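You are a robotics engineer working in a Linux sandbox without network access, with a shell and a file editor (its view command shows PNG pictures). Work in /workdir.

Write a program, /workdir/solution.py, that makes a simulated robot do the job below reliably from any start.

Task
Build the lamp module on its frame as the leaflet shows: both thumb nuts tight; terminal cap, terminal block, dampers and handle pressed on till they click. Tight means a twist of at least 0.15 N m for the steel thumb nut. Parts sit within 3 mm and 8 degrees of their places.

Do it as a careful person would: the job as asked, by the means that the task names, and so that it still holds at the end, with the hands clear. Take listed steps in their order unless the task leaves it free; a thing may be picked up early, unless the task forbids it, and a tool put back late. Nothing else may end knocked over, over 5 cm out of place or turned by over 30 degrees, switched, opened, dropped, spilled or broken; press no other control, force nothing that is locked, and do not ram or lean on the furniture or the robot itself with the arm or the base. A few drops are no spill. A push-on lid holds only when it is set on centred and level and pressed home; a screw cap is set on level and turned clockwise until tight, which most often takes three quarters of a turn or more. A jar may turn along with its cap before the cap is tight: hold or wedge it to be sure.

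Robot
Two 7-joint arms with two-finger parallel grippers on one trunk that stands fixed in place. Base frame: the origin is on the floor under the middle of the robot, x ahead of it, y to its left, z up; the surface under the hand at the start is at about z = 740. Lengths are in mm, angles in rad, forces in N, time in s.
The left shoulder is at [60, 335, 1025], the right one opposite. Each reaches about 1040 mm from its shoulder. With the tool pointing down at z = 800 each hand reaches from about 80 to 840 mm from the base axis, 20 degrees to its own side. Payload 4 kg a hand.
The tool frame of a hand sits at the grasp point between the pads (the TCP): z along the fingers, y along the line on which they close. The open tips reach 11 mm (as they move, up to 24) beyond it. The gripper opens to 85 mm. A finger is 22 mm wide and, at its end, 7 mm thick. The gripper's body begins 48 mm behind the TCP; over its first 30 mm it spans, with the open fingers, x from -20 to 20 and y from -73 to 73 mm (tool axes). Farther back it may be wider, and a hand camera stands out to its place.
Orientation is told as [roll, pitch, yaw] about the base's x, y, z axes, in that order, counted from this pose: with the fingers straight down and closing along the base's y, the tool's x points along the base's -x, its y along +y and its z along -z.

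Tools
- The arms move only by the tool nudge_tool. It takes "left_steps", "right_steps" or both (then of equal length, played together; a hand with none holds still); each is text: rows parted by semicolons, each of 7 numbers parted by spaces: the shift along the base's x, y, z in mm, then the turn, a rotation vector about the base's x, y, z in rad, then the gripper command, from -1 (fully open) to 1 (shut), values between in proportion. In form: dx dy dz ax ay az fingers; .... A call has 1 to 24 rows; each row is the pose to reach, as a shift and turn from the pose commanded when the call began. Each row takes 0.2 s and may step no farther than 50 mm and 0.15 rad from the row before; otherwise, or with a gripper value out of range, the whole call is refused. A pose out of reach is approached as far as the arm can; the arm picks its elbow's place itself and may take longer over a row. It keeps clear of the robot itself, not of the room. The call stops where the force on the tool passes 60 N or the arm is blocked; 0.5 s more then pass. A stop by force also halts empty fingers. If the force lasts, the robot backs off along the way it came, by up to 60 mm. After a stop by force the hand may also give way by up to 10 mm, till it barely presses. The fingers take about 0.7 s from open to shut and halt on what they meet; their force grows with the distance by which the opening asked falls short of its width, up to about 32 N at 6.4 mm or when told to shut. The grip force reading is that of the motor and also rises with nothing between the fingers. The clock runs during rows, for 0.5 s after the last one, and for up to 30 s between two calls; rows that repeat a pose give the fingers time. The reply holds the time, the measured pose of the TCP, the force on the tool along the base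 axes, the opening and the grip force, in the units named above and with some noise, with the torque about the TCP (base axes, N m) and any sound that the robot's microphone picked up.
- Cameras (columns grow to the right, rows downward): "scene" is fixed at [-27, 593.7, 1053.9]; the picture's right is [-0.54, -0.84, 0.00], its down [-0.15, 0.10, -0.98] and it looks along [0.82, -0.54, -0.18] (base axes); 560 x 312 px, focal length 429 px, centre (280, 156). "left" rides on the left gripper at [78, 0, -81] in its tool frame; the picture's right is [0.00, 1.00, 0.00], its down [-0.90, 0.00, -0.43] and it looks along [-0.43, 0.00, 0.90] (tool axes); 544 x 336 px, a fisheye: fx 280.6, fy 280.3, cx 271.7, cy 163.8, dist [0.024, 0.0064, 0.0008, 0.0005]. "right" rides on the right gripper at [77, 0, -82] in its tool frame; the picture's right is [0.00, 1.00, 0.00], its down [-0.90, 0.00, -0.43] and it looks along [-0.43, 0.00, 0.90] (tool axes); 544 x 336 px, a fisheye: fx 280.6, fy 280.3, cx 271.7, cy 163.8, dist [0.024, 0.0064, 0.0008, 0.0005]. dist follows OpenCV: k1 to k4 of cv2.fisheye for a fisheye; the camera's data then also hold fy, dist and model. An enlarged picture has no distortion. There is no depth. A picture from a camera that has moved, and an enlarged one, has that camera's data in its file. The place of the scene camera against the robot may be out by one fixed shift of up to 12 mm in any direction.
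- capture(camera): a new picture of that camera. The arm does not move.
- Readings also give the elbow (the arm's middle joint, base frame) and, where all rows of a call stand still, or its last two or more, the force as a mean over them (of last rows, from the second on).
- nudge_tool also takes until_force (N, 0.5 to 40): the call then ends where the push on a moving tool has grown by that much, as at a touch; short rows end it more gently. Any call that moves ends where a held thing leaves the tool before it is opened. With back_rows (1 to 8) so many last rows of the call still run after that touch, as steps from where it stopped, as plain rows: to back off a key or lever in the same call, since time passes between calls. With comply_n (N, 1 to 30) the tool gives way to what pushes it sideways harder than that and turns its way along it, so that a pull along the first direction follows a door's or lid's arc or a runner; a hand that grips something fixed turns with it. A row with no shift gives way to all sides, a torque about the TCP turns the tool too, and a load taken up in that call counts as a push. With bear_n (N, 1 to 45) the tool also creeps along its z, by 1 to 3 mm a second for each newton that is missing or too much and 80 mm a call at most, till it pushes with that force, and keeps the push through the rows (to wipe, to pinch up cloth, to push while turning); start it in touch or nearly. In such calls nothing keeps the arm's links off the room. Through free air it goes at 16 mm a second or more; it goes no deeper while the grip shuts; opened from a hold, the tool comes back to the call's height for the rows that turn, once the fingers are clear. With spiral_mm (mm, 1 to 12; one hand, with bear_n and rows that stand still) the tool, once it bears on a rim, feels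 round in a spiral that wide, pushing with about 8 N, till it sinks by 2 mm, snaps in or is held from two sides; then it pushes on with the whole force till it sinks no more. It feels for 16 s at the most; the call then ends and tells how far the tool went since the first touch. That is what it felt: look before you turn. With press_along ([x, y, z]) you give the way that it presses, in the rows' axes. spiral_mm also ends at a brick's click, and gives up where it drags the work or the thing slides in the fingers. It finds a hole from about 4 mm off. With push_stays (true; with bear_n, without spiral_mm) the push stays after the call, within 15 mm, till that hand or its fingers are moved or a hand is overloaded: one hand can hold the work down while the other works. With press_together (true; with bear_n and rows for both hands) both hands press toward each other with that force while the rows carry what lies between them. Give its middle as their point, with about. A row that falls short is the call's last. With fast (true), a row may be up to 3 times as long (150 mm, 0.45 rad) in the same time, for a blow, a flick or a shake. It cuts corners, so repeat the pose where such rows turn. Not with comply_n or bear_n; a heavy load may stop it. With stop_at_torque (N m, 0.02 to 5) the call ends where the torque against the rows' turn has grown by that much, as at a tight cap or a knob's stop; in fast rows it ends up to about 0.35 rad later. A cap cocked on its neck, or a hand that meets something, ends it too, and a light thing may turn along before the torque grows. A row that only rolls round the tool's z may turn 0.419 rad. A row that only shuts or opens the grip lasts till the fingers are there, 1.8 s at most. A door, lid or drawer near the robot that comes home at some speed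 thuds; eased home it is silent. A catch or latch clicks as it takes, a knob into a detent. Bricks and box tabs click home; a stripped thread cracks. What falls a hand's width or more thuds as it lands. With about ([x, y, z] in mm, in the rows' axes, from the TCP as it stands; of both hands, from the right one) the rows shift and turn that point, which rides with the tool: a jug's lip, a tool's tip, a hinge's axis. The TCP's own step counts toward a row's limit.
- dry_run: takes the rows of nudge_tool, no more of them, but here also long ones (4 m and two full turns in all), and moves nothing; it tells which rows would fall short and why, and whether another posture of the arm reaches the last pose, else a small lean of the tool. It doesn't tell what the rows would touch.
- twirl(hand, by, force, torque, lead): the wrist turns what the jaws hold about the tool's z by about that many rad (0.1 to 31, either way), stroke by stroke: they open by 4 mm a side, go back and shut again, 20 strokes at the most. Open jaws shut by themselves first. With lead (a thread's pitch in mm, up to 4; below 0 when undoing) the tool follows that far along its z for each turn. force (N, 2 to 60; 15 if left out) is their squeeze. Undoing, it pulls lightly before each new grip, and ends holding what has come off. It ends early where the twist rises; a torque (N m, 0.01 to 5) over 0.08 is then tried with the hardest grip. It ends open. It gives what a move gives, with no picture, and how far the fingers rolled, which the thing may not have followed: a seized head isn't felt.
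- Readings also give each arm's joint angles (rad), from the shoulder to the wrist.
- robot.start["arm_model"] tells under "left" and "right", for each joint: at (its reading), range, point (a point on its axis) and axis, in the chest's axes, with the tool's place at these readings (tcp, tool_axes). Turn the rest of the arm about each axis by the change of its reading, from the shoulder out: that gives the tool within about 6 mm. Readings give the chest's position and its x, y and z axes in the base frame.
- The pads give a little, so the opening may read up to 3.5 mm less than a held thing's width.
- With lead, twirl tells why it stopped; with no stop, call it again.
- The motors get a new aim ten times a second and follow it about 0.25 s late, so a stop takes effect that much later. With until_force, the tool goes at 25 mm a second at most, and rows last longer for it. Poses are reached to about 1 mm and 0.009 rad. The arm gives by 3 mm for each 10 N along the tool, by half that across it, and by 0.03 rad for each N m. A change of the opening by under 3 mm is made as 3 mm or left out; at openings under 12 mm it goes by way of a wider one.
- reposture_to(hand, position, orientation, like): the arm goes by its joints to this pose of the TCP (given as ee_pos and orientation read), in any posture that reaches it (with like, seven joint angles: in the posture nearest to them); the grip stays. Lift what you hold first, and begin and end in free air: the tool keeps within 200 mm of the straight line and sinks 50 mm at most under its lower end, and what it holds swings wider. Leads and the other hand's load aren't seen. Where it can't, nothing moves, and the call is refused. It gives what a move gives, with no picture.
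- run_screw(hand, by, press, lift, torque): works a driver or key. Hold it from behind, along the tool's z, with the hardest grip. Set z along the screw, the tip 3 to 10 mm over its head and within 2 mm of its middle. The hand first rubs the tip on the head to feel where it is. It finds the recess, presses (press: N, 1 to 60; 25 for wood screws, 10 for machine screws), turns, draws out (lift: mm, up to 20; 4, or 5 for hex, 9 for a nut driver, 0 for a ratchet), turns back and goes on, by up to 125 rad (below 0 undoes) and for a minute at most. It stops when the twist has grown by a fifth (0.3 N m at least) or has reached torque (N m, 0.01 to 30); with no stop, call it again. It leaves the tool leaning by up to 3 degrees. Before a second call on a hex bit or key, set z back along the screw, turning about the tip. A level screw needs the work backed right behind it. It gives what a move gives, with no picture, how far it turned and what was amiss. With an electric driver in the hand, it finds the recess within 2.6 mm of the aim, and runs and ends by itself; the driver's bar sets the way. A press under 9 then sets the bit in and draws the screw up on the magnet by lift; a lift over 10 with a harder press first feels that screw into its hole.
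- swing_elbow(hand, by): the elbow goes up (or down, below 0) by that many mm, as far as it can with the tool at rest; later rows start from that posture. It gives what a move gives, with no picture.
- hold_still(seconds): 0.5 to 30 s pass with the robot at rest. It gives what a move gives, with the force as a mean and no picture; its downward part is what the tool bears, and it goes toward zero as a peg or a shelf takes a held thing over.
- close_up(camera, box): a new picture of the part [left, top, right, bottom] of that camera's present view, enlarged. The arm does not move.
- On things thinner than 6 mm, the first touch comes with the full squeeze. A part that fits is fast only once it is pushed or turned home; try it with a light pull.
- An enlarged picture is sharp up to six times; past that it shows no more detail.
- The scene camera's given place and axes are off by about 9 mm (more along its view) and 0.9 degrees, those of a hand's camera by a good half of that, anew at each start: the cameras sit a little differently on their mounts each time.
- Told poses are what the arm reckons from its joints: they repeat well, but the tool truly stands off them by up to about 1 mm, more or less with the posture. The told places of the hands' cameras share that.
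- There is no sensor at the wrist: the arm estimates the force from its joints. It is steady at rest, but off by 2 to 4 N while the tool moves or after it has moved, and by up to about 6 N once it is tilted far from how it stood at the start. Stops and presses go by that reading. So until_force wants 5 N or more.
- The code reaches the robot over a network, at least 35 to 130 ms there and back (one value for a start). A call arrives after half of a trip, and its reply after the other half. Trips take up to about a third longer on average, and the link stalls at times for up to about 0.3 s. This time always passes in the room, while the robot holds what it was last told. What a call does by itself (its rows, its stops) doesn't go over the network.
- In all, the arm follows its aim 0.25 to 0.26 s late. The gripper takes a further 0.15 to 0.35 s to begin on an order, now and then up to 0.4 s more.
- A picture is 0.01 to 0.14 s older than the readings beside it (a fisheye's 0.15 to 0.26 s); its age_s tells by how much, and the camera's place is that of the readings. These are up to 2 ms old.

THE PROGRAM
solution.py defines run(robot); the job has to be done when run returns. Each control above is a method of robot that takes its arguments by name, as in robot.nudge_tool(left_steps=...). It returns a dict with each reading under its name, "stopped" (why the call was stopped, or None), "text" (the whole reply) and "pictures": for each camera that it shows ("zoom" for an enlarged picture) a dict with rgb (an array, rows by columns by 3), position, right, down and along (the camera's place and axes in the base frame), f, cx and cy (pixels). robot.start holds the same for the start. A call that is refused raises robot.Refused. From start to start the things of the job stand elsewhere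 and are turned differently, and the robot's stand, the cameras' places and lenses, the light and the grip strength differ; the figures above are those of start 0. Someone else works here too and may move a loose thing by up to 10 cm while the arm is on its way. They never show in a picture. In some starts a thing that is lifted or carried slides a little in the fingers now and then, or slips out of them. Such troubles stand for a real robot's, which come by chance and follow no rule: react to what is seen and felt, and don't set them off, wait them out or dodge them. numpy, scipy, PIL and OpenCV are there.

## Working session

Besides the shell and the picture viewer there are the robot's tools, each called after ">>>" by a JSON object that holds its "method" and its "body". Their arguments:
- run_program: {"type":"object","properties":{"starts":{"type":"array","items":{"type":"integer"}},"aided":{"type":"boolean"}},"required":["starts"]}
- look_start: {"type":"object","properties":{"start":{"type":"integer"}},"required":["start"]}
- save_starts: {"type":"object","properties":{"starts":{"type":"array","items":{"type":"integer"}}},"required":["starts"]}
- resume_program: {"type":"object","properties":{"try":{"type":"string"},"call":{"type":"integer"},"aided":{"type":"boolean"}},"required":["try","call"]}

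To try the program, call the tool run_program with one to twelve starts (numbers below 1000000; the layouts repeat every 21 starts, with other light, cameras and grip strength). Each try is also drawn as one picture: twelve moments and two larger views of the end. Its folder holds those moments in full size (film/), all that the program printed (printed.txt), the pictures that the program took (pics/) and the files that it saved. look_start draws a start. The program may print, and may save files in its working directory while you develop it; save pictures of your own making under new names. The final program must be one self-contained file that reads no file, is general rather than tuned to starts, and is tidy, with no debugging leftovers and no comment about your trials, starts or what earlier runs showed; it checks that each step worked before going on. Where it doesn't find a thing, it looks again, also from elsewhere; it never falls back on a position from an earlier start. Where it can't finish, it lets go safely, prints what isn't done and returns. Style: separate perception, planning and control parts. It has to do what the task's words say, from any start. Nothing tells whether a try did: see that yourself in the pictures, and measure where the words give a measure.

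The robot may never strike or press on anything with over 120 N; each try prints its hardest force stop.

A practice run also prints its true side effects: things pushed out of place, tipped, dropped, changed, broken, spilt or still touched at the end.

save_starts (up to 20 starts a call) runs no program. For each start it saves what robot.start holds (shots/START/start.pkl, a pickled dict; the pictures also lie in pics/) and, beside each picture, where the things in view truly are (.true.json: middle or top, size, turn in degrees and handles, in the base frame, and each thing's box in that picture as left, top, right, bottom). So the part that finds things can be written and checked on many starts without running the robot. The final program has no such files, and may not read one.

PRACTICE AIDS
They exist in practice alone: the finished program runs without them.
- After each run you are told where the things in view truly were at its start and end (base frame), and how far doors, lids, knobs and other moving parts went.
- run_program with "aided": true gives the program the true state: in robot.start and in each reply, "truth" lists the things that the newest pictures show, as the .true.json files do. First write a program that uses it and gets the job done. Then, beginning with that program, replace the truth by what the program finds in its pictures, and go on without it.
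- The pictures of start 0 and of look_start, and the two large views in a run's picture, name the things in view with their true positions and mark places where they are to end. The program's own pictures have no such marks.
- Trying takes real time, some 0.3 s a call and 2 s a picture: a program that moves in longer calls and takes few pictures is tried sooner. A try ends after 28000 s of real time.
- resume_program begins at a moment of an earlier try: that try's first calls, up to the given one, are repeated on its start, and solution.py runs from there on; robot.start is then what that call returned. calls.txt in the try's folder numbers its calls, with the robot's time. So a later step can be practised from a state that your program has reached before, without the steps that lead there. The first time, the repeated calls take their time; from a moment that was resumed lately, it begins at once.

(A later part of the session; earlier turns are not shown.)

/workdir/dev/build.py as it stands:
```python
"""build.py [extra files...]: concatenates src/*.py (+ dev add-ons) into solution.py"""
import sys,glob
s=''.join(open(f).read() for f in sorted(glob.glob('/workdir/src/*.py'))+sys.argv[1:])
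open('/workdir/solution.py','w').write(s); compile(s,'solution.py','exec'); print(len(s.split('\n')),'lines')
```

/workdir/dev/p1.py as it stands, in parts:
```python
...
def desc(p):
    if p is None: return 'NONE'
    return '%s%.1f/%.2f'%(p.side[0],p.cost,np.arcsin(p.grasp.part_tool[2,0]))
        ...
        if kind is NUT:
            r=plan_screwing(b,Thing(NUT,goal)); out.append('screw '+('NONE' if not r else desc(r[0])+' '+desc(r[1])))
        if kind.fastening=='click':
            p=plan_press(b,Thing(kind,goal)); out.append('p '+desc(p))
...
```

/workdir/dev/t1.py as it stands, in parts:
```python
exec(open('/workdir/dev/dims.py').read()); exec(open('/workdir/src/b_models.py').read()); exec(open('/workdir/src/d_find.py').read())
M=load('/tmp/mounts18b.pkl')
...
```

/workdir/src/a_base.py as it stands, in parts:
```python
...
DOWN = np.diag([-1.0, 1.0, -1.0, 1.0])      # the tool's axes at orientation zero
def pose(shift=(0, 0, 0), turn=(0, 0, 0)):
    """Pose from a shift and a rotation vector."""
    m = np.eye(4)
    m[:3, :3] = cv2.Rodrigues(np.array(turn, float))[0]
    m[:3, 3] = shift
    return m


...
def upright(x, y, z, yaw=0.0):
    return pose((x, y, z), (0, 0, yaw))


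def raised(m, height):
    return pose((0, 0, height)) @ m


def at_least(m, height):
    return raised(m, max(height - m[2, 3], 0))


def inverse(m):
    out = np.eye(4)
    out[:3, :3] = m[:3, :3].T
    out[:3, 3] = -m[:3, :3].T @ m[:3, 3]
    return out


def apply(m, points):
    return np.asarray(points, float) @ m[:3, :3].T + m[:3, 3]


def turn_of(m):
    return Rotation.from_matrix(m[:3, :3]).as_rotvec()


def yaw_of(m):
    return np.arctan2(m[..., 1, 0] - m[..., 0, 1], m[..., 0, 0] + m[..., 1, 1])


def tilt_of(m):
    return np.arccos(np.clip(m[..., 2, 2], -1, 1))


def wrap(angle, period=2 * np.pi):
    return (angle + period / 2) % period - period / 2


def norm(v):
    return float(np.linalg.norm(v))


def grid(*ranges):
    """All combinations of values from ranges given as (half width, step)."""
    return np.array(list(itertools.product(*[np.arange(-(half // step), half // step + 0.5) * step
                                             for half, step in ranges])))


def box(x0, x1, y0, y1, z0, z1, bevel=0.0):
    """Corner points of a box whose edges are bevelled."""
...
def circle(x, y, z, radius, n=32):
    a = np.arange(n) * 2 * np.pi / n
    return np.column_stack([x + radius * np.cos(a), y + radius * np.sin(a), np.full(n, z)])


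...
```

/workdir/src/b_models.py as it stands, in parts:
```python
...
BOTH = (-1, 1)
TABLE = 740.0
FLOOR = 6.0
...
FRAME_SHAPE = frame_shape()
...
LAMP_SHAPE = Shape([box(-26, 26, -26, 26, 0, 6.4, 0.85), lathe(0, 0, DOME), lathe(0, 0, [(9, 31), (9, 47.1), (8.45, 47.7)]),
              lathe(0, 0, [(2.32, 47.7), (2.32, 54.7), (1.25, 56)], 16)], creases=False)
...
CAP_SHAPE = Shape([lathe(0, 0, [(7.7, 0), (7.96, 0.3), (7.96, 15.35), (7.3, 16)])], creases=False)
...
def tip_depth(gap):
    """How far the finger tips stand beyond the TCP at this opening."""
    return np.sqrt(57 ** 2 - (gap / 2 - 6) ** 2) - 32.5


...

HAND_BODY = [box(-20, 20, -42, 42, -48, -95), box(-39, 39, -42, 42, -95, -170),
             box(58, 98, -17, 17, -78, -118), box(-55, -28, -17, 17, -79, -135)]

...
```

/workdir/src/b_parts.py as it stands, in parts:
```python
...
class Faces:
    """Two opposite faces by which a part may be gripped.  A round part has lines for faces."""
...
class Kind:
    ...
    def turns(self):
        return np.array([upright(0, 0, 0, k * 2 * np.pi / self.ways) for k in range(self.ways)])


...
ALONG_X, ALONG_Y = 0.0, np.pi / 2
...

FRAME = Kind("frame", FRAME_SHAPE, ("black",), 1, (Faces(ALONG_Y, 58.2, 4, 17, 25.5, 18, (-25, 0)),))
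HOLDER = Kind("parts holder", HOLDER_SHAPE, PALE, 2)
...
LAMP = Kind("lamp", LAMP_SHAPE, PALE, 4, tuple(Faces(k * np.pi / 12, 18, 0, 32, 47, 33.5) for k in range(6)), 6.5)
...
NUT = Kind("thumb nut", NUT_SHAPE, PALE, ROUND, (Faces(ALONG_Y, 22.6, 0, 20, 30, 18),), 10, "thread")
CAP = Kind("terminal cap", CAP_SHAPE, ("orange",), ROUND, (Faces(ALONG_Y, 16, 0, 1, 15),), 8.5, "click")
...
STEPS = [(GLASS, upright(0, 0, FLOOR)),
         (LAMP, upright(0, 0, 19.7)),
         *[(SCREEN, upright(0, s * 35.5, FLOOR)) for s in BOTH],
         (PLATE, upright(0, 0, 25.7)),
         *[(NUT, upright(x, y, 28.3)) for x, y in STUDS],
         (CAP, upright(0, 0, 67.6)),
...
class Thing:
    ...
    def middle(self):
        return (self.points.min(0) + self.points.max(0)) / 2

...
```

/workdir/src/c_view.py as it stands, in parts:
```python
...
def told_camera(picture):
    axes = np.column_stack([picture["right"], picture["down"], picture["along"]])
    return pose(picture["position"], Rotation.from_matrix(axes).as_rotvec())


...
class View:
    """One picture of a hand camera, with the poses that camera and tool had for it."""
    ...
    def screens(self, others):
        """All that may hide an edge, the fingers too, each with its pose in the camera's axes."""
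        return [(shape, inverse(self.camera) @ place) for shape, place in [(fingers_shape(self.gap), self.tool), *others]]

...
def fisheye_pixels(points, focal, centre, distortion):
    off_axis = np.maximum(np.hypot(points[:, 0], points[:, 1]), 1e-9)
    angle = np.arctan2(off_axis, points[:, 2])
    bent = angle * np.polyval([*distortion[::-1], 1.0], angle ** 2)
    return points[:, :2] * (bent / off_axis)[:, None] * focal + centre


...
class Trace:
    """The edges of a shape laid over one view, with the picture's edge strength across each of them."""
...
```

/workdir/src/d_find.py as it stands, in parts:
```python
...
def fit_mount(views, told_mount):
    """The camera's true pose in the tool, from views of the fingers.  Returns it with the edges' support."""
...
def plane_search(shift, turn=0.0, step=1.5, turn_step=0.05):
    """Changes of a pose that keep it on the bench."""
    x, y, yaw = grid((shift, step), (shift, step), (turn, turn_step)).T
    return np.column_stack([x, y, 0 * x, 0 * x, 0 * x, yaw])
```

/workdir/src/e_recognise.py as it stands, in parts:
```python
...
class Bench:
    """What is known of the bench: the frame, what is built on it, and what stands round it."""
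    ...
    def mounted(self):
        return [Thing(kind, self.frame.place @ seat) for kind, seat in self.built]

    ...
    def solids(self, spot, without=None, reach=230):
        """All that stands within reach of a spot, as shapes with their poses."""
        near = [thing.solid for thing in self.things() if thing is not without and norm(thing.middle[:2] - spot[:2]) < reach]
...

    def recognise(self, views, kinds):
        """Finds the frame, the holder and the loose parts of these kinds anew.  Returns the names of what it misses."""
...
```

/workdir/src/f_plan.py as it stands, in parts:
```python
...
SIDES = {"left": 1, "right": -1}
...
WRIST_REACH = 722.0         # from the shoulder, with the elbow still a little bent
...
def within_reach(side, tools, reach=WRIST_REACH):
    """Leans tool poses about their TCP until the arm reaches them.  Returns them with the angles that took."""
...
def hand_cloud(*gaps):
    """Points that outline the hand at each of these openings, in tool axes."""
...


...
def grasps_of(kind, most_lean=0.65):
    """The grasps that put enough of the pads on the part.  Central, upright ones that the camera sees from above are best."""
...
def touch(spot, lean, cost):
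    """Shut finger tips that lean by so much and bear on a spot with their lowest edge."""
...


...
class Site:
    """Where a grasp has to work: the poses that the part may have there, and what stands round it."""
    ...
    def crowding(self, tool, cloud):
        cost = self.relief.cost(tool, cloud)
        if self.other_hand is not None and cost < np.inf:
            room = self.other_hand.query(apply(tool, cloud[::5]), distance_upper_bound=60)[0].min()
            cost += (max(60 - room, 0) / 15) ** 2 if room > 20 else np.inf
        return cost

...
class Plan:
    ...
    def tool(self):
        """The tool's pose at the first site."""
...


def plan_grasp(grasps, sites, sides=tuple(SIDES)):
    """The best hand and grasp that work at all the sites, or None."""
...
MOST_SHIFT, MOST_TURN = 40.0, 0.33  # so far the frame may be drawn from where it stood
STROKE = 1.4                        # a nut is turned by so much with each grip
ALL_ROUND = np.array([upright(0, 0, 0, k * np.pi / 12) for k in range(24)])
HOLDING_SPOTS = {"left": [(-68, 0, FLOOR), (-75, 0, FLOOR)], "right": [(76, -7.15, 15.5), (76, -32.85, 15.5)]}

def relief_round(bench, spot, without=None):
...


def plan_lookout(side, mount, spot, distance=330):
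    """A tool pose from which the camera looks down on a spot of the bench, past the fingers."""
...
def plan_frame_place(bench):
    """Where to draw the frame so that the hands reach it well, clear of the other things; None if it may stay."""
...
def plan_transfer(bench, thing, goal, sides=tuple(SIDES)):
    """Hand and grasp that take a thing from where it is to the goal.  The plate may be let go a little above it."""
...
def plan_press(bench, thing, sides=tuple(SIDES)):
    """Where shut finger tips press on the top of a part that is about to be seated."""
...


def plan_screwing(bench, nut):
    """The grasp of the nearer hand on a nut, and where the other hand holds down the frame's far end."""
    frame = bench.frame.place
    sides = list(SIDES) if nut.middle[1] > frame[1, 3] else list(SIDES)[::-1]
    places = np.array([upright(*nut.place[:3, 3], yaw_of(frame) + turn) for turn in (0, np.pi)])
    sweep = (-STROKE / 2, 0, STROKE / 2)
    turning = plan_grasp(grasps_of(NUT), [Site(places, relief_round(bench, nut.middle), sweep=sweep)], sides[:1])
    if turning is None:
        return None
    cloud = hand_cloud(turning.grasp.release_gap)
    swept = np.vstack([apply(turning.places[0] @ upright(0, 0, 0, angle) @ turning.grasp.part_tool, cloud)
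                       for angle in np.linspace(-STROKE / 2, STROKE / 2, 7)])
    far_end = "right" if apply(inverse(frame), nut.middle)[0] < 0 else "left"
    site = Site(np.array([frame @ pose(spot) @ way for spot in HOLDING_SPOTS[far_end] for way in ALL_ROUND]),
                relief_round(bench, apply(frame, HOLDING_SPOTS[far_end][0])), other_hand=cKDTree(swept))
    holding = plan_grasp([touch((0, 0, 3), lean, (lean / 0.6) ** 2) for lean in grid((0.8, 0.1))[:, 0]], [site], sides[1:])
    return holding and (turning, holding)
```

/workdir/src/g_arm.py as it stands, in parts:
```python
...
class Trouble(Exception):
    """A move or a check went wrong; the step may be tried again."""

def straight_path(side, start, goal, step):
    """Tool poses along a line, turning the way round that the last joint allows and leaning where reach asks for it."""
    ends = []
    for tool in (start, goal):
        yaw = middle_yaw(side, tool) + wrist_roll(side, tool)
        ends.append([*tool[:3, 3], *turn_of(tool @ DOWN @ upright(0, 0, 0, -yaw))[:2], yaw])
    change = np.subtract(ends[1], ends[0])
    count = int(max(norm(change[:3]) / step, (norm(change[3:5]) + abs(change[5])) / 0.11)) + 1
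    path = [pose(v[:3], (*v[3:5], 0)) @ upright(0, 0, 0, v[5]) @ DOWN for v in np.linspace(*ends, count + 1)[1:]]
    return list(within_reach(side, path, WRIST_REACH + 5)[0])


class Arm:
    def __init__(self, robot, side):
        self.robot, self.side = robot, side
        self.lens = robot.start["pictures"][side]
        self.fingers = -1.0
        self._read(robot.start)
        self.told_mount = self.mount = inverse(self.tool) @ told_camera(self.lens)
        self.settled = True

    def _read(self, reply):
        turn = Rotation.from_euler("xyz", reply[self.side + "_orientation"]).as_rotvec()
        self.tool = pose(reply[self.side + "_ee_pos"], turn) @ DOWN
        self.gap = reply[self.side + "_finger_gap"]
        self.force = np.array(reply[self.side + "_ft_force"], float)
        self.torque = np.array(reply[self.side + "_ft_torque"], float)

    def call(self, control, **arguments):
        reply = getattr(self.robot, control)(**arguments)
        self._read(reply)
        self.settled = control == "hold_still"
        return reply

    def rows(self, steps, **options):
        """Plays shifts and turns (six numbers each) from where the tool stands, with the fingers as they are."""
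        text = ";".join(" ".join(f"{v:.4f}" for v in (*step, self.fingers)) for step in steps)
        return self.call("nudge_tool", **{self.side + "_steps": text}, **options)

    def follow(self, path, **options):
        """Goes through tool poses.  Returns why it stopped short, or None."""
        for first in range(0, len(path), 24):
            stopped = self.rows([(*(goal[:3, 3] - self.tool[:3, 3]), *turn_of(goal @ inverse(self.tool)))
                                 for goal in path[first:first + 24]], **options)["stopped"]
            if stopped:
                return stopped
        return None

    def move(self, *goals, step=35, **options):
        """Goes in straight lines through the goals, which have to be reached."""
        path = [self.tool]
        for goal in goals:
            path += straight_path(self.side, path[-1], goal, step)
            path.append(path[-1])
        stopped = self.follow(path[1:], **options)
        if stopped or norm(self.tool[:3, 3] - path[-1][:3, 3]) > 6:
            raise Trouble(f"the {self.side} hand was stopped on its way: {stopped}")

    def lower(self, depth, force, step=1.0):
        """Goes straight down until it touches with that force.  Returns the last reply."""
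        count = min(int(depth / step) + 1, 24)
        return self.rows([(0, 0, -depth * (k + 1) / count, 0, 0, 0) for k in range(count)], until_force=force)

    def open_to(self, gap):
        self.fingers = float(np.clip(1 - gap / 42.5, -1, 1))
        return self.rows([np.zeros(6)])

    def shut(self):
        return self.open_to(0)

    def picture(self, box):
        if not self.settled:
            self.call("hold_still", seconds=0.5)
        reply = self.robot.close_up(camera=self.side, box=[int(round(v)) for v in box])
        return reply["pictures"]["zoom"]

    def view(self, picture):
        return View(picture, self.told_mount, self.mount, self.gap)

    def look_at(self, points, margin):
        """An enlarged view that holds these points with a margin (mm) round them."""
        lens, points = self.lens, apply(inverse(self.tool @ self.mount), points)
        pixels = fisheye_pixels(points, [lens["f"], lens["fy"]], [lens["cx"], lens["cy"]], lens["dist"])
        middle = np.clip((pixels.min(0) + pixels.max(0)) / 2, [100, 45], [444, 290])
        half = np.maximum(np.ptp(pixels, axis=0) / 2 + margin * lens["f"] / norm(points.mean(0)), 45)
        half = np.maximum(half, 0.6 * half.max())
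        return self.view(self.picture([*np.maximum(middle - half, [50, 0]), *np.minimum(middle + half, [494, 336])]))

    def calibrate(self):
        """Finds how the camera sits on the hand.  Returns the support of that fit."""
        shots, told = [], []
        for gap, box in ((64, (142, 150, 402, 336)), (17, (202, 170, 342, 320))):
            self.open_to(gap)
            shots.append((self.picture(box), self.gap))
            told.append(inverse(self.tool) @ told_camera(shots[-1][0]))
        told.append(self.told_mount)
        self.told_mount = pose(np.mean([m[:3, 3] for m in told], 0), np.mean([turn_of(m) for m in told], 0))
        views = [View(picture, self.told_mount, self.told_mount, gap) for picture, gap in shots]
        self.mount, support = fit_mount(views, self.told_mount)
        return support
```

```bash
cd /workdir && python3 - <<'EOF'
s=open('src/b_parts.py').read()
s=s.replace('''1, (Faces(ALONG_Y, 58.2, 4, 17, 25.5, 18, (-25, 0)),))''','''1,
             tuple(Faces(s * ALONG_Y, 58.2, 4, 17, 25.5, 18, (-25, 0)) for s in BOTH))''')
open('src/b_parts.py','w').write(s)
s=open('src/f_plan.py').read()
s=s.replace("cost += (max(60 - room, 0) / 15) ** 2 if room > 20","cost += (max(50 - room, 0) / 15) ** 2 if room > 20").replace("distance_upper_bound=60","distance_upper_bound=50")
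s=s.replace('STROKE = 1.4                        # a nut is turned by so much with each grip\n','STROKES = ((0.7, -0.7), (0.7, -0.1), (0.1, -0.7))     # from where to where a nut may be turned with one grip\n')
s=s[:s.index('def plan_screwing(')]+'''def plan_turning(bench, nut):
    """The nearer hand's grasp on a nut and the longest stroke that it can make there, or None."""
    frame = bench.frame.place
    side = "left" if nut.middle[1] > frame[1, 3] else "right"
    places = np.array([upright(*nut.place[:3, 3], yaw_of(frame) + turn) for turn in (0, np.pi)])
    relief = relief_round(bench, nut.middle, nut)
    for strokes in (STROKES[:1], STROKES[1:]):
        plans = [(plan_grasp(grasps_of(NUT), [Site(places, relief, sweep=(*stroke, 0))], [side]), stroke) for stroke in strokes]
        if any(plan for plan, _ in plans):
            return min(plans, key=lambda pair: pair[0].cost if pair[0] else np.inf)
    return None


def plan_holding(bench, turning, stroke):
    """Where the other hand holds down the frame's far end, clear of the hand that turns."""
    frame, cloud = bench.frame.place, hand_cloud(turning.grasp.release_gap)
    swept = np.vstack([apply(turning.places[0] @ upright(0, 0, 0, angle) @ turning.grasp.part_tool, cloud)
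                       for angle in np.linspace(*stroke, 7)])
    spots = [spot for spot in HOLDING_SPOTS if spot[0] * (inverse(frame) @ turning.places[0])[0, 3] < 0]
    site = Site(np.array([frame @ pose(spot) @ way for spot in spots for way in ALL_ROUND]),
                relief_round(bench, apply(frame, spots[0])), other_hand=cKDTree(swept))
    touches = [touch((0, 0, 3), lean, (lean / 0.6) ** 2) for lean in grid((0.8, 0.1))[:, 0]]
    return plan_grasp(touches, [site], [side for side in SIDES if side != turning.side])
'''
s=s.replace('HOLDING_SPOTS = {"left": [(-68, 0, FLOOR), (-75, 0, FLOOR)], "right": [(76, -7.15, 15.5), (76, -32.85, 15.5)]}','HOLDING_SPOTS = [(-68, 0, FLOOR), (-75, 0, FLOOR), (76, -7.15, 15.5), (76, -32.85, 15.5)]')
open('src/f_plan.py','w').write(s)
s=open('src/b_models.py').read()
s=s.replace('''HAND_BODY = [box(-20, 20, -42, 42, -48, -95), box(-39, 39, -42, 42, -95, -170),
             box(58, 98, -17, 17, -78, -118), box(-55, -28, -17, 17, -79, -135)]''','''HAND_BODY = [box(-20, 20, -42, 42, -48, -95), box(-42, 42, -44, 44, -92, -190),
             box(56, 102, -20, 20, -74, -122), box(-58, -28, -20, 20, -76, -138)]''')
open('src/b_models.py','w').write(s)
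s=open('dev/p1.py').read()
s=s.replace("r=plan_screwing(b,Thing(NUT,goal)); out.append('screw '+('NONE' if not r else desc(r[0])+' '+desc(r[1])))","r=plan_turning(b,Thing(NUT,goal)); h=r and plan_holding(b,*r); out.append('screw '+('NONE' if not r else desc(r[0])+str(r[1])+' '+desc(h)+(' camz%.0f'%(apply(h.tool,[98,0,-78])[2]-740) if h else '')))")
s=s.replace("if kind.fastening=='click':","if 0:")
open('dev/p1.py','w').write(s)
EOF
(python3 dev/p1.py 0 1 2 4 6 8 > /tmp/o1 2>&1 & python3 dev/p1.py 13 14 15 16 18 > /tmp/o2 2>&1; wait; cat /tmp/o1 /tmp/o2)
```

```text
[[-0.5   6.6   0.03]
 [-0.5  -2.2   0.03]]
0 13s drag l2.0/0.00 [-40.   0.] [677.  63.] -100| screw l1.3/0.00(0.7, -0.7) r3.1/-0.80 camz25 screw r1.9/0.00(0.7, -0.7) l3.8/-0.80 camz16
1 12s drag l1.7/0.00 [-24.   8.] [667.  42.] -81| screw l1.3/0.00(0.7, -0.7) r2.5/-0.80 camz25 screw r1.6/0.00(0.7, -0.7) l4.0/-0.80 camz16
2 11s drag l2.9/0.27 [-24.  16.] [705.  41.] -92| screw l1.4/0.00(0.7, -0.7) r3.0/-0.80 camz25 screw r4.4/0.09(0.1, -0.7) l3.3/-0.70 camz29
4 10s drag l1.8/0.00 [-32. -24.] [692.  47.] -91| screw l1.3/0.00(0.7, -0.7) r2.7/-0.80 camz25 screw r2.3/0.00(0.7, -0.7) l3.9/-0.80 camz16
6 11s drag l1.7/0.00 [-32.  -8.] [673.  58.] -82| screw l1.3/0.00(0.7, -0.7) r2.6/-0.80 camz25 screw r2.1/0.00(0.7, -0.7) l3.9/-0.80 camz16
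8 9s drag l3.5/0.00 [-40.   0.] [702.  76.] -101| screw l1.4/0.00(0.7, -0.7) r3.2/-0.80 camz25 screw r4.3/0.09(0.1, -0.7) l3.3/-0.70 camz29
[[-0.5   6.6   0.03]
 [-0.5  -2.2   0.03]]
13 12s drag l4.3/-0.09 [-40.   0.] [707.  76.] -97| screw l1.4/0.00(0.7, -0.7) r2.9/-0.80 camz25 screw r4.8/0.18(0.1, -0.7) l2.7/-0.60 camz42
14 12s drag l1.7/0.00 [-24.  -8.] [668.  55.] -87| screw l1.3/0.00(0.7, -0.7) r2.7/-0.80 camz25 screw r1.7/0.00(0.7, -0.7) l3.9/-0.80 camz16 bloc r12.7/0.45
15 12s drag l1.8/0.00 [-32. -24.] [694.  38.] -78| screw l1.3/0.00(0.7, -0.7) r2.4/-0.80 camz25 screw r2.9/0.00(0.7, -0.7) l3.1/-0.80 camz16
16 11s drag r2.5/0.27 [-32.   8.] [684.  37.] -102| screw l1.4/0.00(0.7, -0.7) r3.1/-0.80 camz25 screw r1.6/0.00(0.7, -0.7) l2.7/-0.80 camz16
18 13s drag l1.7/0.00 [0. 8.] [657.  38.] -93| screw l1.3/0.00(0.7, -0.7) r2.7/-0.80 camz25 screw r1.3/0.00(0.7, -0.7) l3.8/-0.80 camz16
```

```bash
cd /workdir && python3 - <<'EOF'
s=open('src/g_arm.py').read()
s=s[:s.index('class Arm:')]+'''class Arm:
    CLEAR = TABLE + 135     # at this height of the TCP the empty hand passes over everything

    def __init__(self, robot, side):
        self.robot, self.side = robot, side
        self.lens = robot.start["pictures"][side]
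        self.fingers = -1.0
        self.datum = 0.0        # added to told heights, so that the camera sees the bench top at TABLE
        self.levelled = False
        self._read(robot.start)
        self.told_mount = self.mount = inverse(self.tool) @ told_camera(self.lens)
        self.settled = True

    def _read(self, reply):
        turn = Rotation.from_euler("xyz", reply[self.side + "_orientation"]).as_rotvec()
        self.tool = raised(pose(reply[self.side + "_ee_pos"], turn) @ DOWN, self.datum)
        self.gap = reply[self.side + "_finger_gap"]
        self.force = np.array(reply[self.side + "_ft_force"], float)
        self.torque = np.array(reply[self.side + "_ft_torque"], float)

    def call(self, control, **arguments):
        try:
            reply = getattr(self.robot, control)(**arguments)
        except self.robot.Refused as refusal:
            raise Trouble(f"{control} was refused: {refusal}") from refusal
        self._read(reply)
        self.settled = control == "hold_still"
        return reply

    def play(self, rows, **options):
        """Plays rows of shift, turn and gripper command from where the tool stands."""
        text = ";".join(" ".join(f"{v:.4f}" for v in row) for row in rows)
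        self.fingers = rows[-1][6]
        return self.call("nudge_tool", **{self.side + "_steps": text}, **options)

    def row_to(self, goal):
        return (*(goal[:3, 3] - self.tool[:3, 3]), *turn_of(goal @ inverse(self.tool)), self.fingers)

    def move(self, *goals, step=45, **options):
        """Goes in straight lines through the goals, which have to be reached."""
        path = [self.tool]
        for goal in goals:
            if not np.allclose(goal, path[-1]):
                path += straight_path(self.side, path[-1], goal, step)
                path.append(path[-1])
        for first in range(1, len(path), 24):
            stopped = self.play([self.row_to(goal) for goal in path[first:first + 24]], **options)["stopped"]
            if stopped:
                raise Trouble(f"the {self.side} hand was stopped: {stopped}")
        if norm(self.tool[:3, 3] - path[-1][:3, 3]) > 6:
            raise Trouble(f"the {self.side} hand fell short")

    def travel(self, goal, height=CLEAR, step=45):
        """Goes up, across and down."""
        self.move(at_least(self.tool, height), at_least(goal, height), goal, step=step)

    def park(self):
        rest = upright(470, 430 * SIDES[self.side], 930, 2.75 * SIDES[self.side]) @ DOWN
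        if norm(self.tool[:3, 3] - rest[:3, 3]) > 10:
            self.travel(rest)

    def line_up(self, goal):
        """Makes good what friction in the joints left of a move from above, by coming down anew."""
        goal = within_reach(self.side, goal, WRIST_REACH + 5)[0][0]
        for _ in range(3):
            if norm(self.tool[:2, 3] - goal[:2, 3]) < 0.25 and norm(turn_of(goal @ inverse(self.tool))) < 0.008:
                return
            self.play([self.row_to(raised(goal, up)) for up in (3, 6, 6, 4, 2, 0, 0)])

    def lower(self, depth, force, step=1.0):
        """Goes straight down until it touches with that force."""
        count = min(int(depth / step) + 1, 24)
        return self.play([(0, 0, -depth * (k + 1) / count, 0, 0, 0, self.fingers) for k in range(count)], until_force=force)

    def bear_down(self, force):
        """Presses down and keeps the push until this hand moves again."""
        self.play([(0, 0, 0, 0, 0, 0, self.fingers)] * 6, bear_n=force, press_along=[0, 0, -1], push_stays=True)

    def open_to(self, gap):
        self.play([(0, 0, 0, 0, 0, 0, finger_command(gap))])

    def shut(self):
        self.open_to(0)

    def picture(self, box):
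        if not self.settled:
            self.call("hold_still", seconds=0.5)
        return self.robot.close_up(camera=self.side, box=[int(round(v)) for v in box])["pictures"]["zoom"]

    def view(self, box):
        return View(self.picture(box), self.told_mount, self.mount, self.gap, self.datum)

    def look_at(self, points, margin):
        """An enlarged view that holds these points with a margin (mm) round them."""
        lens, points = self.lens, apply(inverse(self.tool @ self.mount), points)
        pixels = fisheye_pixels(points, [lens["f"], lens["fy"]], [lens["cx"], lens["cy"]], lens["dist"])
        middle = np.clip((pixels.min(0) + pixels.max(0)) / 2, [100, 45], [444, 290])
        half = np.maximum(np.ptp(pixels, axis=0) / 2 + margin * lens["f"] / norm(points.mean(0)), 45)
        half = np.maximum(half, 0.6 * half.max())
        return self.view([*np.maximum(middle - half, [50, 0]), *np.minimum(middle + half, [494, 336])])

    def calibrate(self):
        """Finds how the camera sits on the hand.  Returns the support of that fit."""
        shots, told = [], []
        for gap, box in ((17, (202, 170, 342, 320)), (64, (142, 150, 402, 336))):
            self.open_to(gap)
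            shots.append((self.picture(box), self.gap))
            told.append(inverse(self.tool) @ told_camera(shots[-1][0]))
        told.append(self.told_mount)
        self.told_mount = pose(np.mean([m[:3, 3] for m in told], 0), np.mean([turn_of(m) for m in told], 0))
        views = [View(picture, self.told_mount, self.told_mount, gap) for picture, gap in shots]
        self.mount, support = fit_mount(views, self.told_mount)
        return support
'''
s=s.replace('''def straight_path(''','''def finger_command(gap):
    return float(np.clip(1 - gap / 42.5, -1, 1))


def straight_path(''',1)
open('src/g_arm.py','w').write(s)
EOF
cat > src/h_job.py <<'EOF'


# ======================================================================================================
# Control: the job
# ======================================================================================================

SURVEYS = [[(x, y) for y, row in ((-210, 1), (50, 1), (300, -1)) for x in (570, 690, 810)[::row]],
           [(x, y) for y, row in ((-340, 1), (-90, -1), (170, 1), (430, -1)) for x in (540, 650, 760, 870)[::row]]]
SURVEY_BOX = (122, 0, 422, 175)
PITCH = 0.8


class Job:
    def __init__(self, robot):
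        self.arms = {side: Arm(robot, side) for side in SIDES}
        self.bench = Bench()
        self.wanted = [kind for kind, _ in STEPS]

    def take(self, side):
        """The arm that works next; the other one stands aside."""
        for arm in self.arms.values():
            if arm.side != side:
                arm.park()
        return self.arms[side]

    # ---- looking

    def calibrate(self):
        for arm in self.arms.values():
            arm.park()
            for _ in range(3):
                if arm.calibrate() > 0.7:
                    break
                arm.move(pose(arm.tool[:3, 3], (0, 0, -0.5 * SIDES[arm.side])) @ pose(-arm.tool[:3, 3]) @ arm.tool)

    def survey(self):
        """Looks over the whole bench, and again from elsewhere if something is missing."""
        views = []
        for spots in SURVEYS:
            for spot in spots:
                arm = self.take("left" if spot[1] > 0 else "right")
                if arm.gap < 60:
                    arm.open_to(64)
                arm.travel(plan_lookout(arm.side, arm.mount, spot))
                views.append(arm.view(SURVEY_BOX))
            missing = self.bench.recognise(views, self.wanted)
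            if not missing:
                break
        return missing

    def see_frame(self, arm, held=None):
        """Measures where the frame stands, and the first time with each arm, how high the bench top seems."""
        bench = self.bench
        view = arm.look_at(bench.frame.points, 5)
        others = [thing.solid for thing in bench.mounted()] + ([(held.kind.shape, view.tool @ held.place)] if held else [])
        guess = upright(*bench.frame.place[:2, 3], TABLE, yaw_of(bench.frame.place))
        place, support = locate([view], FRAME_SHAPE, guess, [5, 5, 0.3 if arm.levelled else 2, 0.003, 0.003, 0.05], others,
                                search=plane_search(4.5, 0.04, 1.5, 0.02))
        if support < 0.5:
            raise Trouble("the frame is not where it was")
        if not arm.levelled:
            rise = TABLE - place[2, 3]
            arm.datum, arm.tool, arm.levelled, place = arm.datum + rise, raised(arm.tool, rise), True, raised(place, rise)
        bench.frame.place = place

    def see_thing(self, arm, thing, spread, search=None, margin=8):
        """Measures the pose of a thing that stands by itself.  Returns the support of that fit."""
        view = arm.look_at(thing.points, margin)
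        spread = np.array(spread) * [1, 1, 1, 1, 1, 1e-3 if thing.kind.is_round else 1]
        others = self.bench.solids(thing.middle, thing, 130)
        thing.place, support = locate([view], thing.kind.shape, thing.place, spread, others, search)
        return support

    def see_held(self, arm, held):
        """Checks how a part lies between the fingers; `held` has its pose in the tool's axes."""
        shape = held.kind.shape
        view = arm.look_at(apply(arm.tool, held.points), 8)
        guess, pads = view.tool @ held.place, view.tool @ pose((0, 0, tip_depth(arm.gap) - 5))
        x, z, pitch = grid((9, 1.5), (9, 1.5), (0.3, 0.06)).T
        slides = np.column_stack([x, 0 * x, z, 0 * x, pitch, 0 * x])
        stayed = locate([view], shape, guess, [0.5, 0.4, 0.15, 0.01, 0.015, 0.01], about=pads)
        slid = locate([view], shape, guess, [5, 0.4, 5, 0.01, 0.2, 0.01], search=slides, about=pads)
        place, support = slid if slid[1] > stayed[1] + 0.06 else stayed
        if support < 0.4:
            raise Trouble(f"the {held.kind.name} is not seen in the hand")
        held.place = inverse(view.tool) @ place

    def see_seat(self, arm, held, seat):
        """Where a seat is now.  The cap's goes by the lamp, which has some play on the frame."""
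        self.see_frame(arm, held)
        if held.kind is not CAP:
            return self.bench.frame.place @ seat
        lamp = next(thing for thing in self.bench.mounted() if thing.kind is LAMP)
        on_lamp = inverse(lamp.place) @ self.bench.frame.place @ seat
        view = arm.look_at(apply(lamp.place, circle(0, 0, 40, 14)), 8)
        others = [thing.solid for thing in self.bench.mounted() if thing.kind is not LAMP] + [(CAP_SHAPE, view.tool @ held.place)]
        return locate([view], LAMP_SHAPE, lamp.place, [1, 1, 0.3, 0.005, 0.005, 1e-4], others)[0] @ on_lamp

    # ---- handling

    def level(self):
        """Lets each hand's camera measure the frame from close by."""
        for side in ("right", "left"):
            arm = self.take(side)
            arm.travel(plan_lookout(side, arm.mount, self.bench.frame.place[:2, 3], 230))
            self.see_frame(arm)

    def grip(self, thing, plan):
        """Takes hold of a thing.  Returns the arm and the thing as it lies in the tool."""
        arm, grasp, kind = self.take(plan.side), plan.grasp, thing.kind
        thing.place = plan.places[0]
        arm.open_to(grasp.open_gap)
        arm.travel(raised(plan.tool, 40))
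        if kind is FRAME:
            self.see_frame(arm)
        elif self.see_thing(arm, thing, [3, 3, 0.3, 0.003, 0.003, 0.06], plane_search(3, 0 if kind.is_round else 0.05)) < 0.45:
            raise Trouble(f"the {kind.name} is not where it was")
        goal = within_reach(arm.side, thing.place @ grasp.part_tool)[0][0]
        arm.move(raised(goal, 28))
        arm.move(goal, step=5, until_force=10)
        arm.shut()
        if abs(arm.gap + 1 - grasp.width) > 3.5:
            raise Trouble(f"the fingers did not close on the {kind.name}")
        if kind is FRAME:
            self.see_frame(arm)
        else:
            self.see_thing(arm, thing, [1.5, 1.5, 0.2, 0.02, 0.02, 0.05], margin=4)
        return arm, Thing(kind, inverse(arm.tool) @ thing.place)

    def let_go(self, arm, grasp):
        arm.open_to(grasp.release_gap)
        arm.move(raised(arm.tool, 14), step=5)
        arm.move(raised(arm.tool, 30))

    def draw_frame(self):
        """Slides the frame a little, if that brings its seats within better reach."""
        goal = plan_frame_place(self.bench)
        plan = goal is not None and plan_transfer(self.bench, self.bench.frame, goal)
        if plan:
            arm, held = self.grip(self.bench.frame, plan)
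            arm.move(goal @ inverse(held.place), step=5)
            self.bench.frame.place = arm.tool @ held.place
            self.let_go(arm, plan.grasp)
            self.see_frame(arm)

    def insert(self, arm, held, seat):
        """Brings the held part down into its seat (given in the frame's axes).  Returns how high it then stands."""
        kind = held.kind
        above = max(kind.entry + 3 - (seat[2, 3] - self.seat_height), 3)
        beside = pose((*kind.sidestep, 0)) @ seat
        carry = arm.tool[2, 3] + TABLE + 100 - apply(arm.tool, held.points)[:, 2].min()
        arm.move(raised(arm.tool, 14), step=5)
        arm.travel(at_least(self.bench.frame.place @ beside @ inverse(held.place), carry), carry, step=25)
        self.see_held(arm, held)
        self.see_frame(arm, held)
        start = raised(self.bench.frame.place @ beside @ inverse(held.place), above)
        arm.move(raised(start, 22), step=25)
        arm.move(start, raised(self.bench.frame.place @ seat @ inverse(held.place), above), step=5, until_force=10)
        for attempt in range(3):
            self.see_held(arm, held)
            goal = self.see_seat(arm, held, seat)
            arm.line_up(raised(goal @ inverse(held.place), above))
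            arm.lower(above + 2, 8)
            height = (inverse(goal) @ arm.tool @ held.place)[2, 3]
            if height < {"loose": 1.5, "click": kind.entry - 3.5, "thread": 7.5}[kind.fastening]:
                break
            arm.move(raised(goal @ inverse(held.place), above + 4), raised(goal @ inverse(held.place), above), step=4)
        return height

    def see_mounted(self, arm, kind, seat, height=0.0):
        """Looks at a part that was let go at its seat.  Returns it as it stands."""
        self.see_frame(arm)
        thing = Thing(kind, raised(self.bench.frame.place @ seat, height))
        support = self.see_thing(arm, thing, [0.5, 0.5, 3, 0.02, 0.02, 0.02])
        if support < 0.4:
            raise Trouble(f"the {kind.name} is not seen at its place")
        return thing

    def press_home(self, thing, seat, side):
        """Presses on a part with the shut finger tips until it clicks."""
        seated = Thing(thing.kind, self.bench.frame.place @ seat)
        plan = plan_press(self.bench, seated, [side]) or plan_press(self.bench, seated)
        arm = self.take(plan.side)
        arm.shut()
        height = thing.place[2, 3] - seated.place[2, 3]
        arm.travel(raised(plan.tool, height + 15), plan.tool[2, 3] + 40 if plan.side == side else Arm.CLEAR)
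        arm.move(raised(plan.tool, height + 3), step=4, until_force=10)
        arm.line_up(raised(plan.tool, height + 3))
        for force in (15, 28, 40):
            reply = arm.lower(arm.tool[2, 3] - plan.tool[2, 3] + 0.3 * force + 2, force)
            if "click" in reply["text"]:
                break
        arm.move(raised(arm.tool, 40))

    def screw_down(self, nut, seat):
        """Turns a nut down its stud until it is tight, while the other hand holds the frame."""
        turning, stroke = plan_turning(self.bench, nut)
        holding = plan_holding(self.bench, turning, stroke)
        holder = self.take(holding.side)
        holder.shut()
        holder.travel(raised(holding.tool, 15))
        holder.lower(22, 6, step=3)
        holder.bear_down(15)
        arm, grasp = self.arms[turning.side], turning.grasp
        arm.open_to(grasp.release_gap)
        arm.travel(raised(turning.tool, 40))
        heading = inverse(self.bench.frame.place)[:3, :3] @ turning.places[0][:3, :3]
        height = nut.place[2, 3] - (self.bench.frame.place @ seat)[2, 3]
        stops = 0
        for number in range(30):
            self.see_frame(arm)
            nut.place = raised(self.bench.frame.place @ seat, height)
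            self.see_thing(arm, nut, [0.15, 0.15, 2, 0.003, 0.003, 1], margin=4)
            height = nut.place[2, 3] - (self.bench.frame.place @ seat)[2, 3]
            axis = upright(*nut.place[:3, 3], yaw_of(self.bench.frame.place @ turning.places[0] @ inverse(self.bench.frame.place))
                           if False else yaw_of(turning.places[0]))
            start = axis @ upright(0, 0, 0, stroke[1]) @ grasp.part_tool
            if number == 0:
                arm.move(raised(axis @ grasp.part_tool, 20))
                arm.move(axis @ grasp.part_tool, step=5, until_force=10)
                arm.move(start)
            count = min(int((height - 0.4) / PITCH * 2 * np.pi / (stroke[0] - stroke[1])), 8)
            if count < 1:
                stops += bool(self.turn_nut(arm, axis, grasp, stroke, careful=True))
                if stops == 3:
                    break
            for _ in range(count):
                self.turn_nut(arm, axis, grasp, stroke)
        arm.move(axis @ grasp.part_tool)
        self.let_go(arm, grasp)
        arm.park()
        holder.move(raised(holder.tool, 40))

    def turn_nut(self, arm, axis, grasp, stroke, careful=False):
        """One stroke: back with open fingers, shut, clockwise, open.  Tells whether the twist stopped it."""
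        def rows(first, last, step):
            angles = np.linspace(first, last, int(np.ceil(abs(last - first) / step)) + 1)[1:]
            return [arm.row_to(axis @ upright(0, 0, 0, angle) @ grasp.part_tool) for angle in angles]

        now = wrap(yaw_of(arm.tool @ DOWN) - yaw_of(axis @ grasp.part_tool @ DOWN))
        back = rows(now, stroke[0], 0.14)
        arm.play(back + [(*back[-1][:6], 1.0)])
        stopped = arm.play(rows(stroke[0], stroke[1], 0.07 if careful else 0.14), **({"stop_at_torque": 0.3} if careful else {}))["stopped"]
        if careful:
            arm.call("hold_still", seconds=0.5)
        arm.open_to(grasp.release_gap)
        return stopped

    def mount(self, kind, seat):
        bench = self.bench
        goal = bench.frame.place @ seat
        plans = [(plan, thing) for thing in bench.loose if thing.kind is kind for plan in [plan_transfer(bench, thing, goal)] if plan]
        if not plans:
            raise Trouble(f"no {kind.name} is seen within reach")
        plan, thing = min(plans, key=lambda pair: pair[0].cost)
        aim = inverse(bench.frame.place) @ plan.places[1]
        self.seat_height = seat[2, 3]
        arm, held = self.grip(thing, plan)
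        bench.loose.remove(thing)
        height = self.insert(arm, held, aim)
        self.let_go(arm, plan.grasp)
        thing = self.see_mounted(arm, kind, seat, 0 if kind.fastening == "loose" else height)
        if kind.fastening == "click":
            self.press_home(thing, seat, arm.side)
            thing = self.see_mounted(arm, kind, seat)
        if kind.fastening == "thread":
            self.screw_down(thing, seat)
        bench.built.append((kind, seat))
        self.wanted.remove(kind)

    def build(self):
        self.calibrate()
        self.survey()
        self.level()
        self.draw_frame()
        for kind, seat in STEPS:
            for attempt in range(3):
                try:
                    self.mount(kind, seat)
                    break
                except Trouble as trouble:
                    print(f"{kind.name}: {trouble}")
                    for arm in self.arms.values():
                        arm.open_to(min(arm.gap + 8, 85))
                        arm.move(at_least(arm.tool, Arm.CLEAR))
                    print(self.survey())
            else:
                break
        for arm in self.arms.values():
            arm.park()


def run(robot):
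    Job(robot).build()
EOF
cat > dev/devhooks.py <<'EOF'


# ---- dev only -------------------------------------------------------------------------------------------
import pickle, time, base64, traceback
_N = [0]; _T = [0.0]
def _log(*a):
    with open("log.txt", "a") as f: print(*a, file=f)
def _overlay(name, views, shape, place, others):
    for k, view in enumerate(views):
        t = Trace(view, shape, inverse(view.camera) @ place, view.screens(others), 0.6, 3)
        im = view.rgb.copy()
        for p, q in zip(t.pixels, t.support(np.zeros(len(t.pixels)))):
            x, y = p.round().astype(int); im[y, x] = (255, 0, 0) if q < .4 else (255, 255, 0)
        cv2.imwrite(f"o{_N[0]:04d}_{name}{k or ''}.jpg", im[:, :, ::-1], [cv2.IMWRITE_JPEG_QUALITY, 90])
def _shape_name(shape):
    return ([k[:-6].lower() for k, v in globals().items() if v is shape and k.endswith("_SHAPE")] + ["other"])[0]
def _f(m):
    return "(%.2f %.2f %.2f | %.3f %.3f %.3f)" % (*m[:3, 3], m[0, 2], m[1, 2], yaw_of(m))
_locate = locate
def locate(views, shape, guess, spread, others=(), search=None, **k):
    place, support = _locate(views, shape, guess, spread, others, search, **k)
    if _LOG_FITS[0]:
        name = _shape_name(shape)
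        _log(f"      fit@{_N[0]} {name} {_f(place)} d={(place[:3,3]-guess[:3,3]).round(2)} turn={turn_of(place@inverse(guess)).round(3)} s={support:.2f}")
        _overlay(name, views, shape, place, others)
        pickle.dump(dict(views=[(v.number, v.tool, v.camera, v.gap) for v in views], shape=name, guess=guess, spread=spread, place=place, search=search is not None,
                         others=[(_shape_name(s), p) for s, p in others if _shape_name(s) != "other"], about=k.get("about")), open("fits.pkl", "ab"))
    return place, support
_LOG_FITS = [True]
_view_init = View.__init__
def _vinit(self, picture, *a):
    _view_init(self, picture, *a); self.number = picture.get("number")
View.__init__ = _vinit
def _brief(v):
    if isinstance(v, Thing): return f"{v.kind.name}{_f(v.place)}"
    if isinstance(v, Kind): return v.name
    if isinstance(v, Arm): return v.side
    if isinstance(v, Plan): return f"plan[{v.side} w{v.grasp.width} tip{apply(v.grasp.part_tool,[0,0,tip_depth(v.grasp.width)]).round(1)} lean{np.arcsin(v.grasp.part_tool[2,0]):.2f} c{v.cost:.1f}]"
    if isinstance(v, np.ndarray) and v.shape == (4, 4): return _f(v)
    if isinstance(v, (tuple, list)) and len(v) < 5: return "(" + " ".join(map(_brief, v)) + ")"
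    if isinstance(v, (float, np.floating)): return "%.2f" % v
    return str(v)[:40] if isinstance(v, (str, int, bool, type(None))) else "."
def _trace(owner, name, indent):
    f = getattr(owner, name)
    def g(self, *a, **k):
        if not name.startswith("see_"): _log(" " * indent + f"{name.upper()} #{_N[0]} t={_T[0]:.0f}", *map(_brief, a))
        try: r = f(self, *a, **k)
        except Trouble as t:
            if not hasattr(t, "seen"): t.seen = 1; _log(f"!! TROUBLE #{_N[0]} in {name}: {t}")
            raise
        if r is not None and not name.startswith("see_"): _log(" " * indent + f"{name} ->", _brief(r))
        if name == "see_mounted": _log("  MOUNTED", a[1].name, _f(inverse(self.bench.frame.place @ a[2]) @ r.place))
        return r
    setattr(owner, name, g)
for _n in [n for n in vars(Job) if not n.startswith("_") and n not in ("take", "build", "turn_nut") and callable(getattr(Job, n))]:
    _trace(Job, _n, 0 if _n in ("mount", "survey") else 2)
_trace(Arm, "calibrate", 2)
_line_up = Arm.line_up
def _lu(self, goal, *a):
    e0 = (self.tool - goal)[:3, 3]; n = _N[0]; _line_up(self, goal, *a)
    _log(f"    line_up {e0.round(2)} -> {(self.tool - goal)[:3, 3].round(2)} {turn_of(goal @ inverse(self.tool)).round(3)} in {_N[0] - n}")
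Arm.line_up = _lu
_recognise = Bench.recognise
def _rec(self, views, *a):
    _LOG_FITS[0] = False
    pickle.dump(dict(views=[(v.number, v.tool, v.camera, v.gap) for v in views], built=[(k.name, s) for k, s in self.built]), open(f"survey{_N[0]:04d}.pkl", "wb"))
    r = _recognise(self, views, *a); _LOG_FITS[0] = True
    _log("    seen", "; ".join(f"{t.kind.name.split()[-1]} {t.place[0,3]:.0f},{t.place[1,3]:.0f}" + (f" tilt {tilt_of(t.place):.1f}" if tilt_of(t.place) > .1 else "") for t in [self.frame, self.holder] + self.loose if t), "missing", r)
    return r
Bench.recognise = _rec
class _Logged:
    def __init__(self, robot):
        self._r, self.start, self.Refused, self.t0 = robot, robot.start, robot.Refused, time.time()
    def __getattr__(self, name):
        def call(**k):
            reply = getattr(self._r, name)(**k)
            _N[0] += 1; _T[0] = reply.get("t", _T[0])
            for p in reply.get("pictures", {}).values():
                p["number"] = _N[0]
                if name in ("close_up", "capture"):
                    pickle.dump(dict(p, rgb=cv2.imencode(".png", p["rgb"])[1]), open(f"p{_N[0]:04d}.pkl", "wb"))
            if "truth" in reply: pickle.dump((_N[0], reply["truth"]), open("truths.pkl", "ab"))
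            if name not in ("close_up", "capture"):
                if name != "hold_still": self.side = "left" if "left_steps" in k or k.get("hand") == "left" else "right"
                side = getattr(self, "side", "left")
                opts = {a: b for a, b in k.items() if not a.endswith("_steps")}
                extra = [l[:130] for l in reply["text"].split("\n") if not l.startswith(("left_", "right_", "t:", "chest", "truth", "left joints", "right joints"))]
                line = f"#{_N[0]} t={reply['t']} {side[0]} {name[:5]} {opts} pos={reply[side+'_ee_pos']} yaw={reply[side+'_orientation'][2]} F={reply[side+'_ft_force']} T={reply[side+'_ft_torque']} gap={reply[side+'_finger_gap']} {extra}"
                with open("all.txt", "a") as f: print(line, file=f)
                if name != "hold_still" and (extra or reply["stopped"]): _log("      " + line)
            return reply
        return call
_run = run
def run(robot):
    try: _run(_Logged(robot))
    except Exception: _log(traceback.format_exc()); raise
EOF
python3 dev/build.py dev/devhooks.py
```

```text
1641 lines
```

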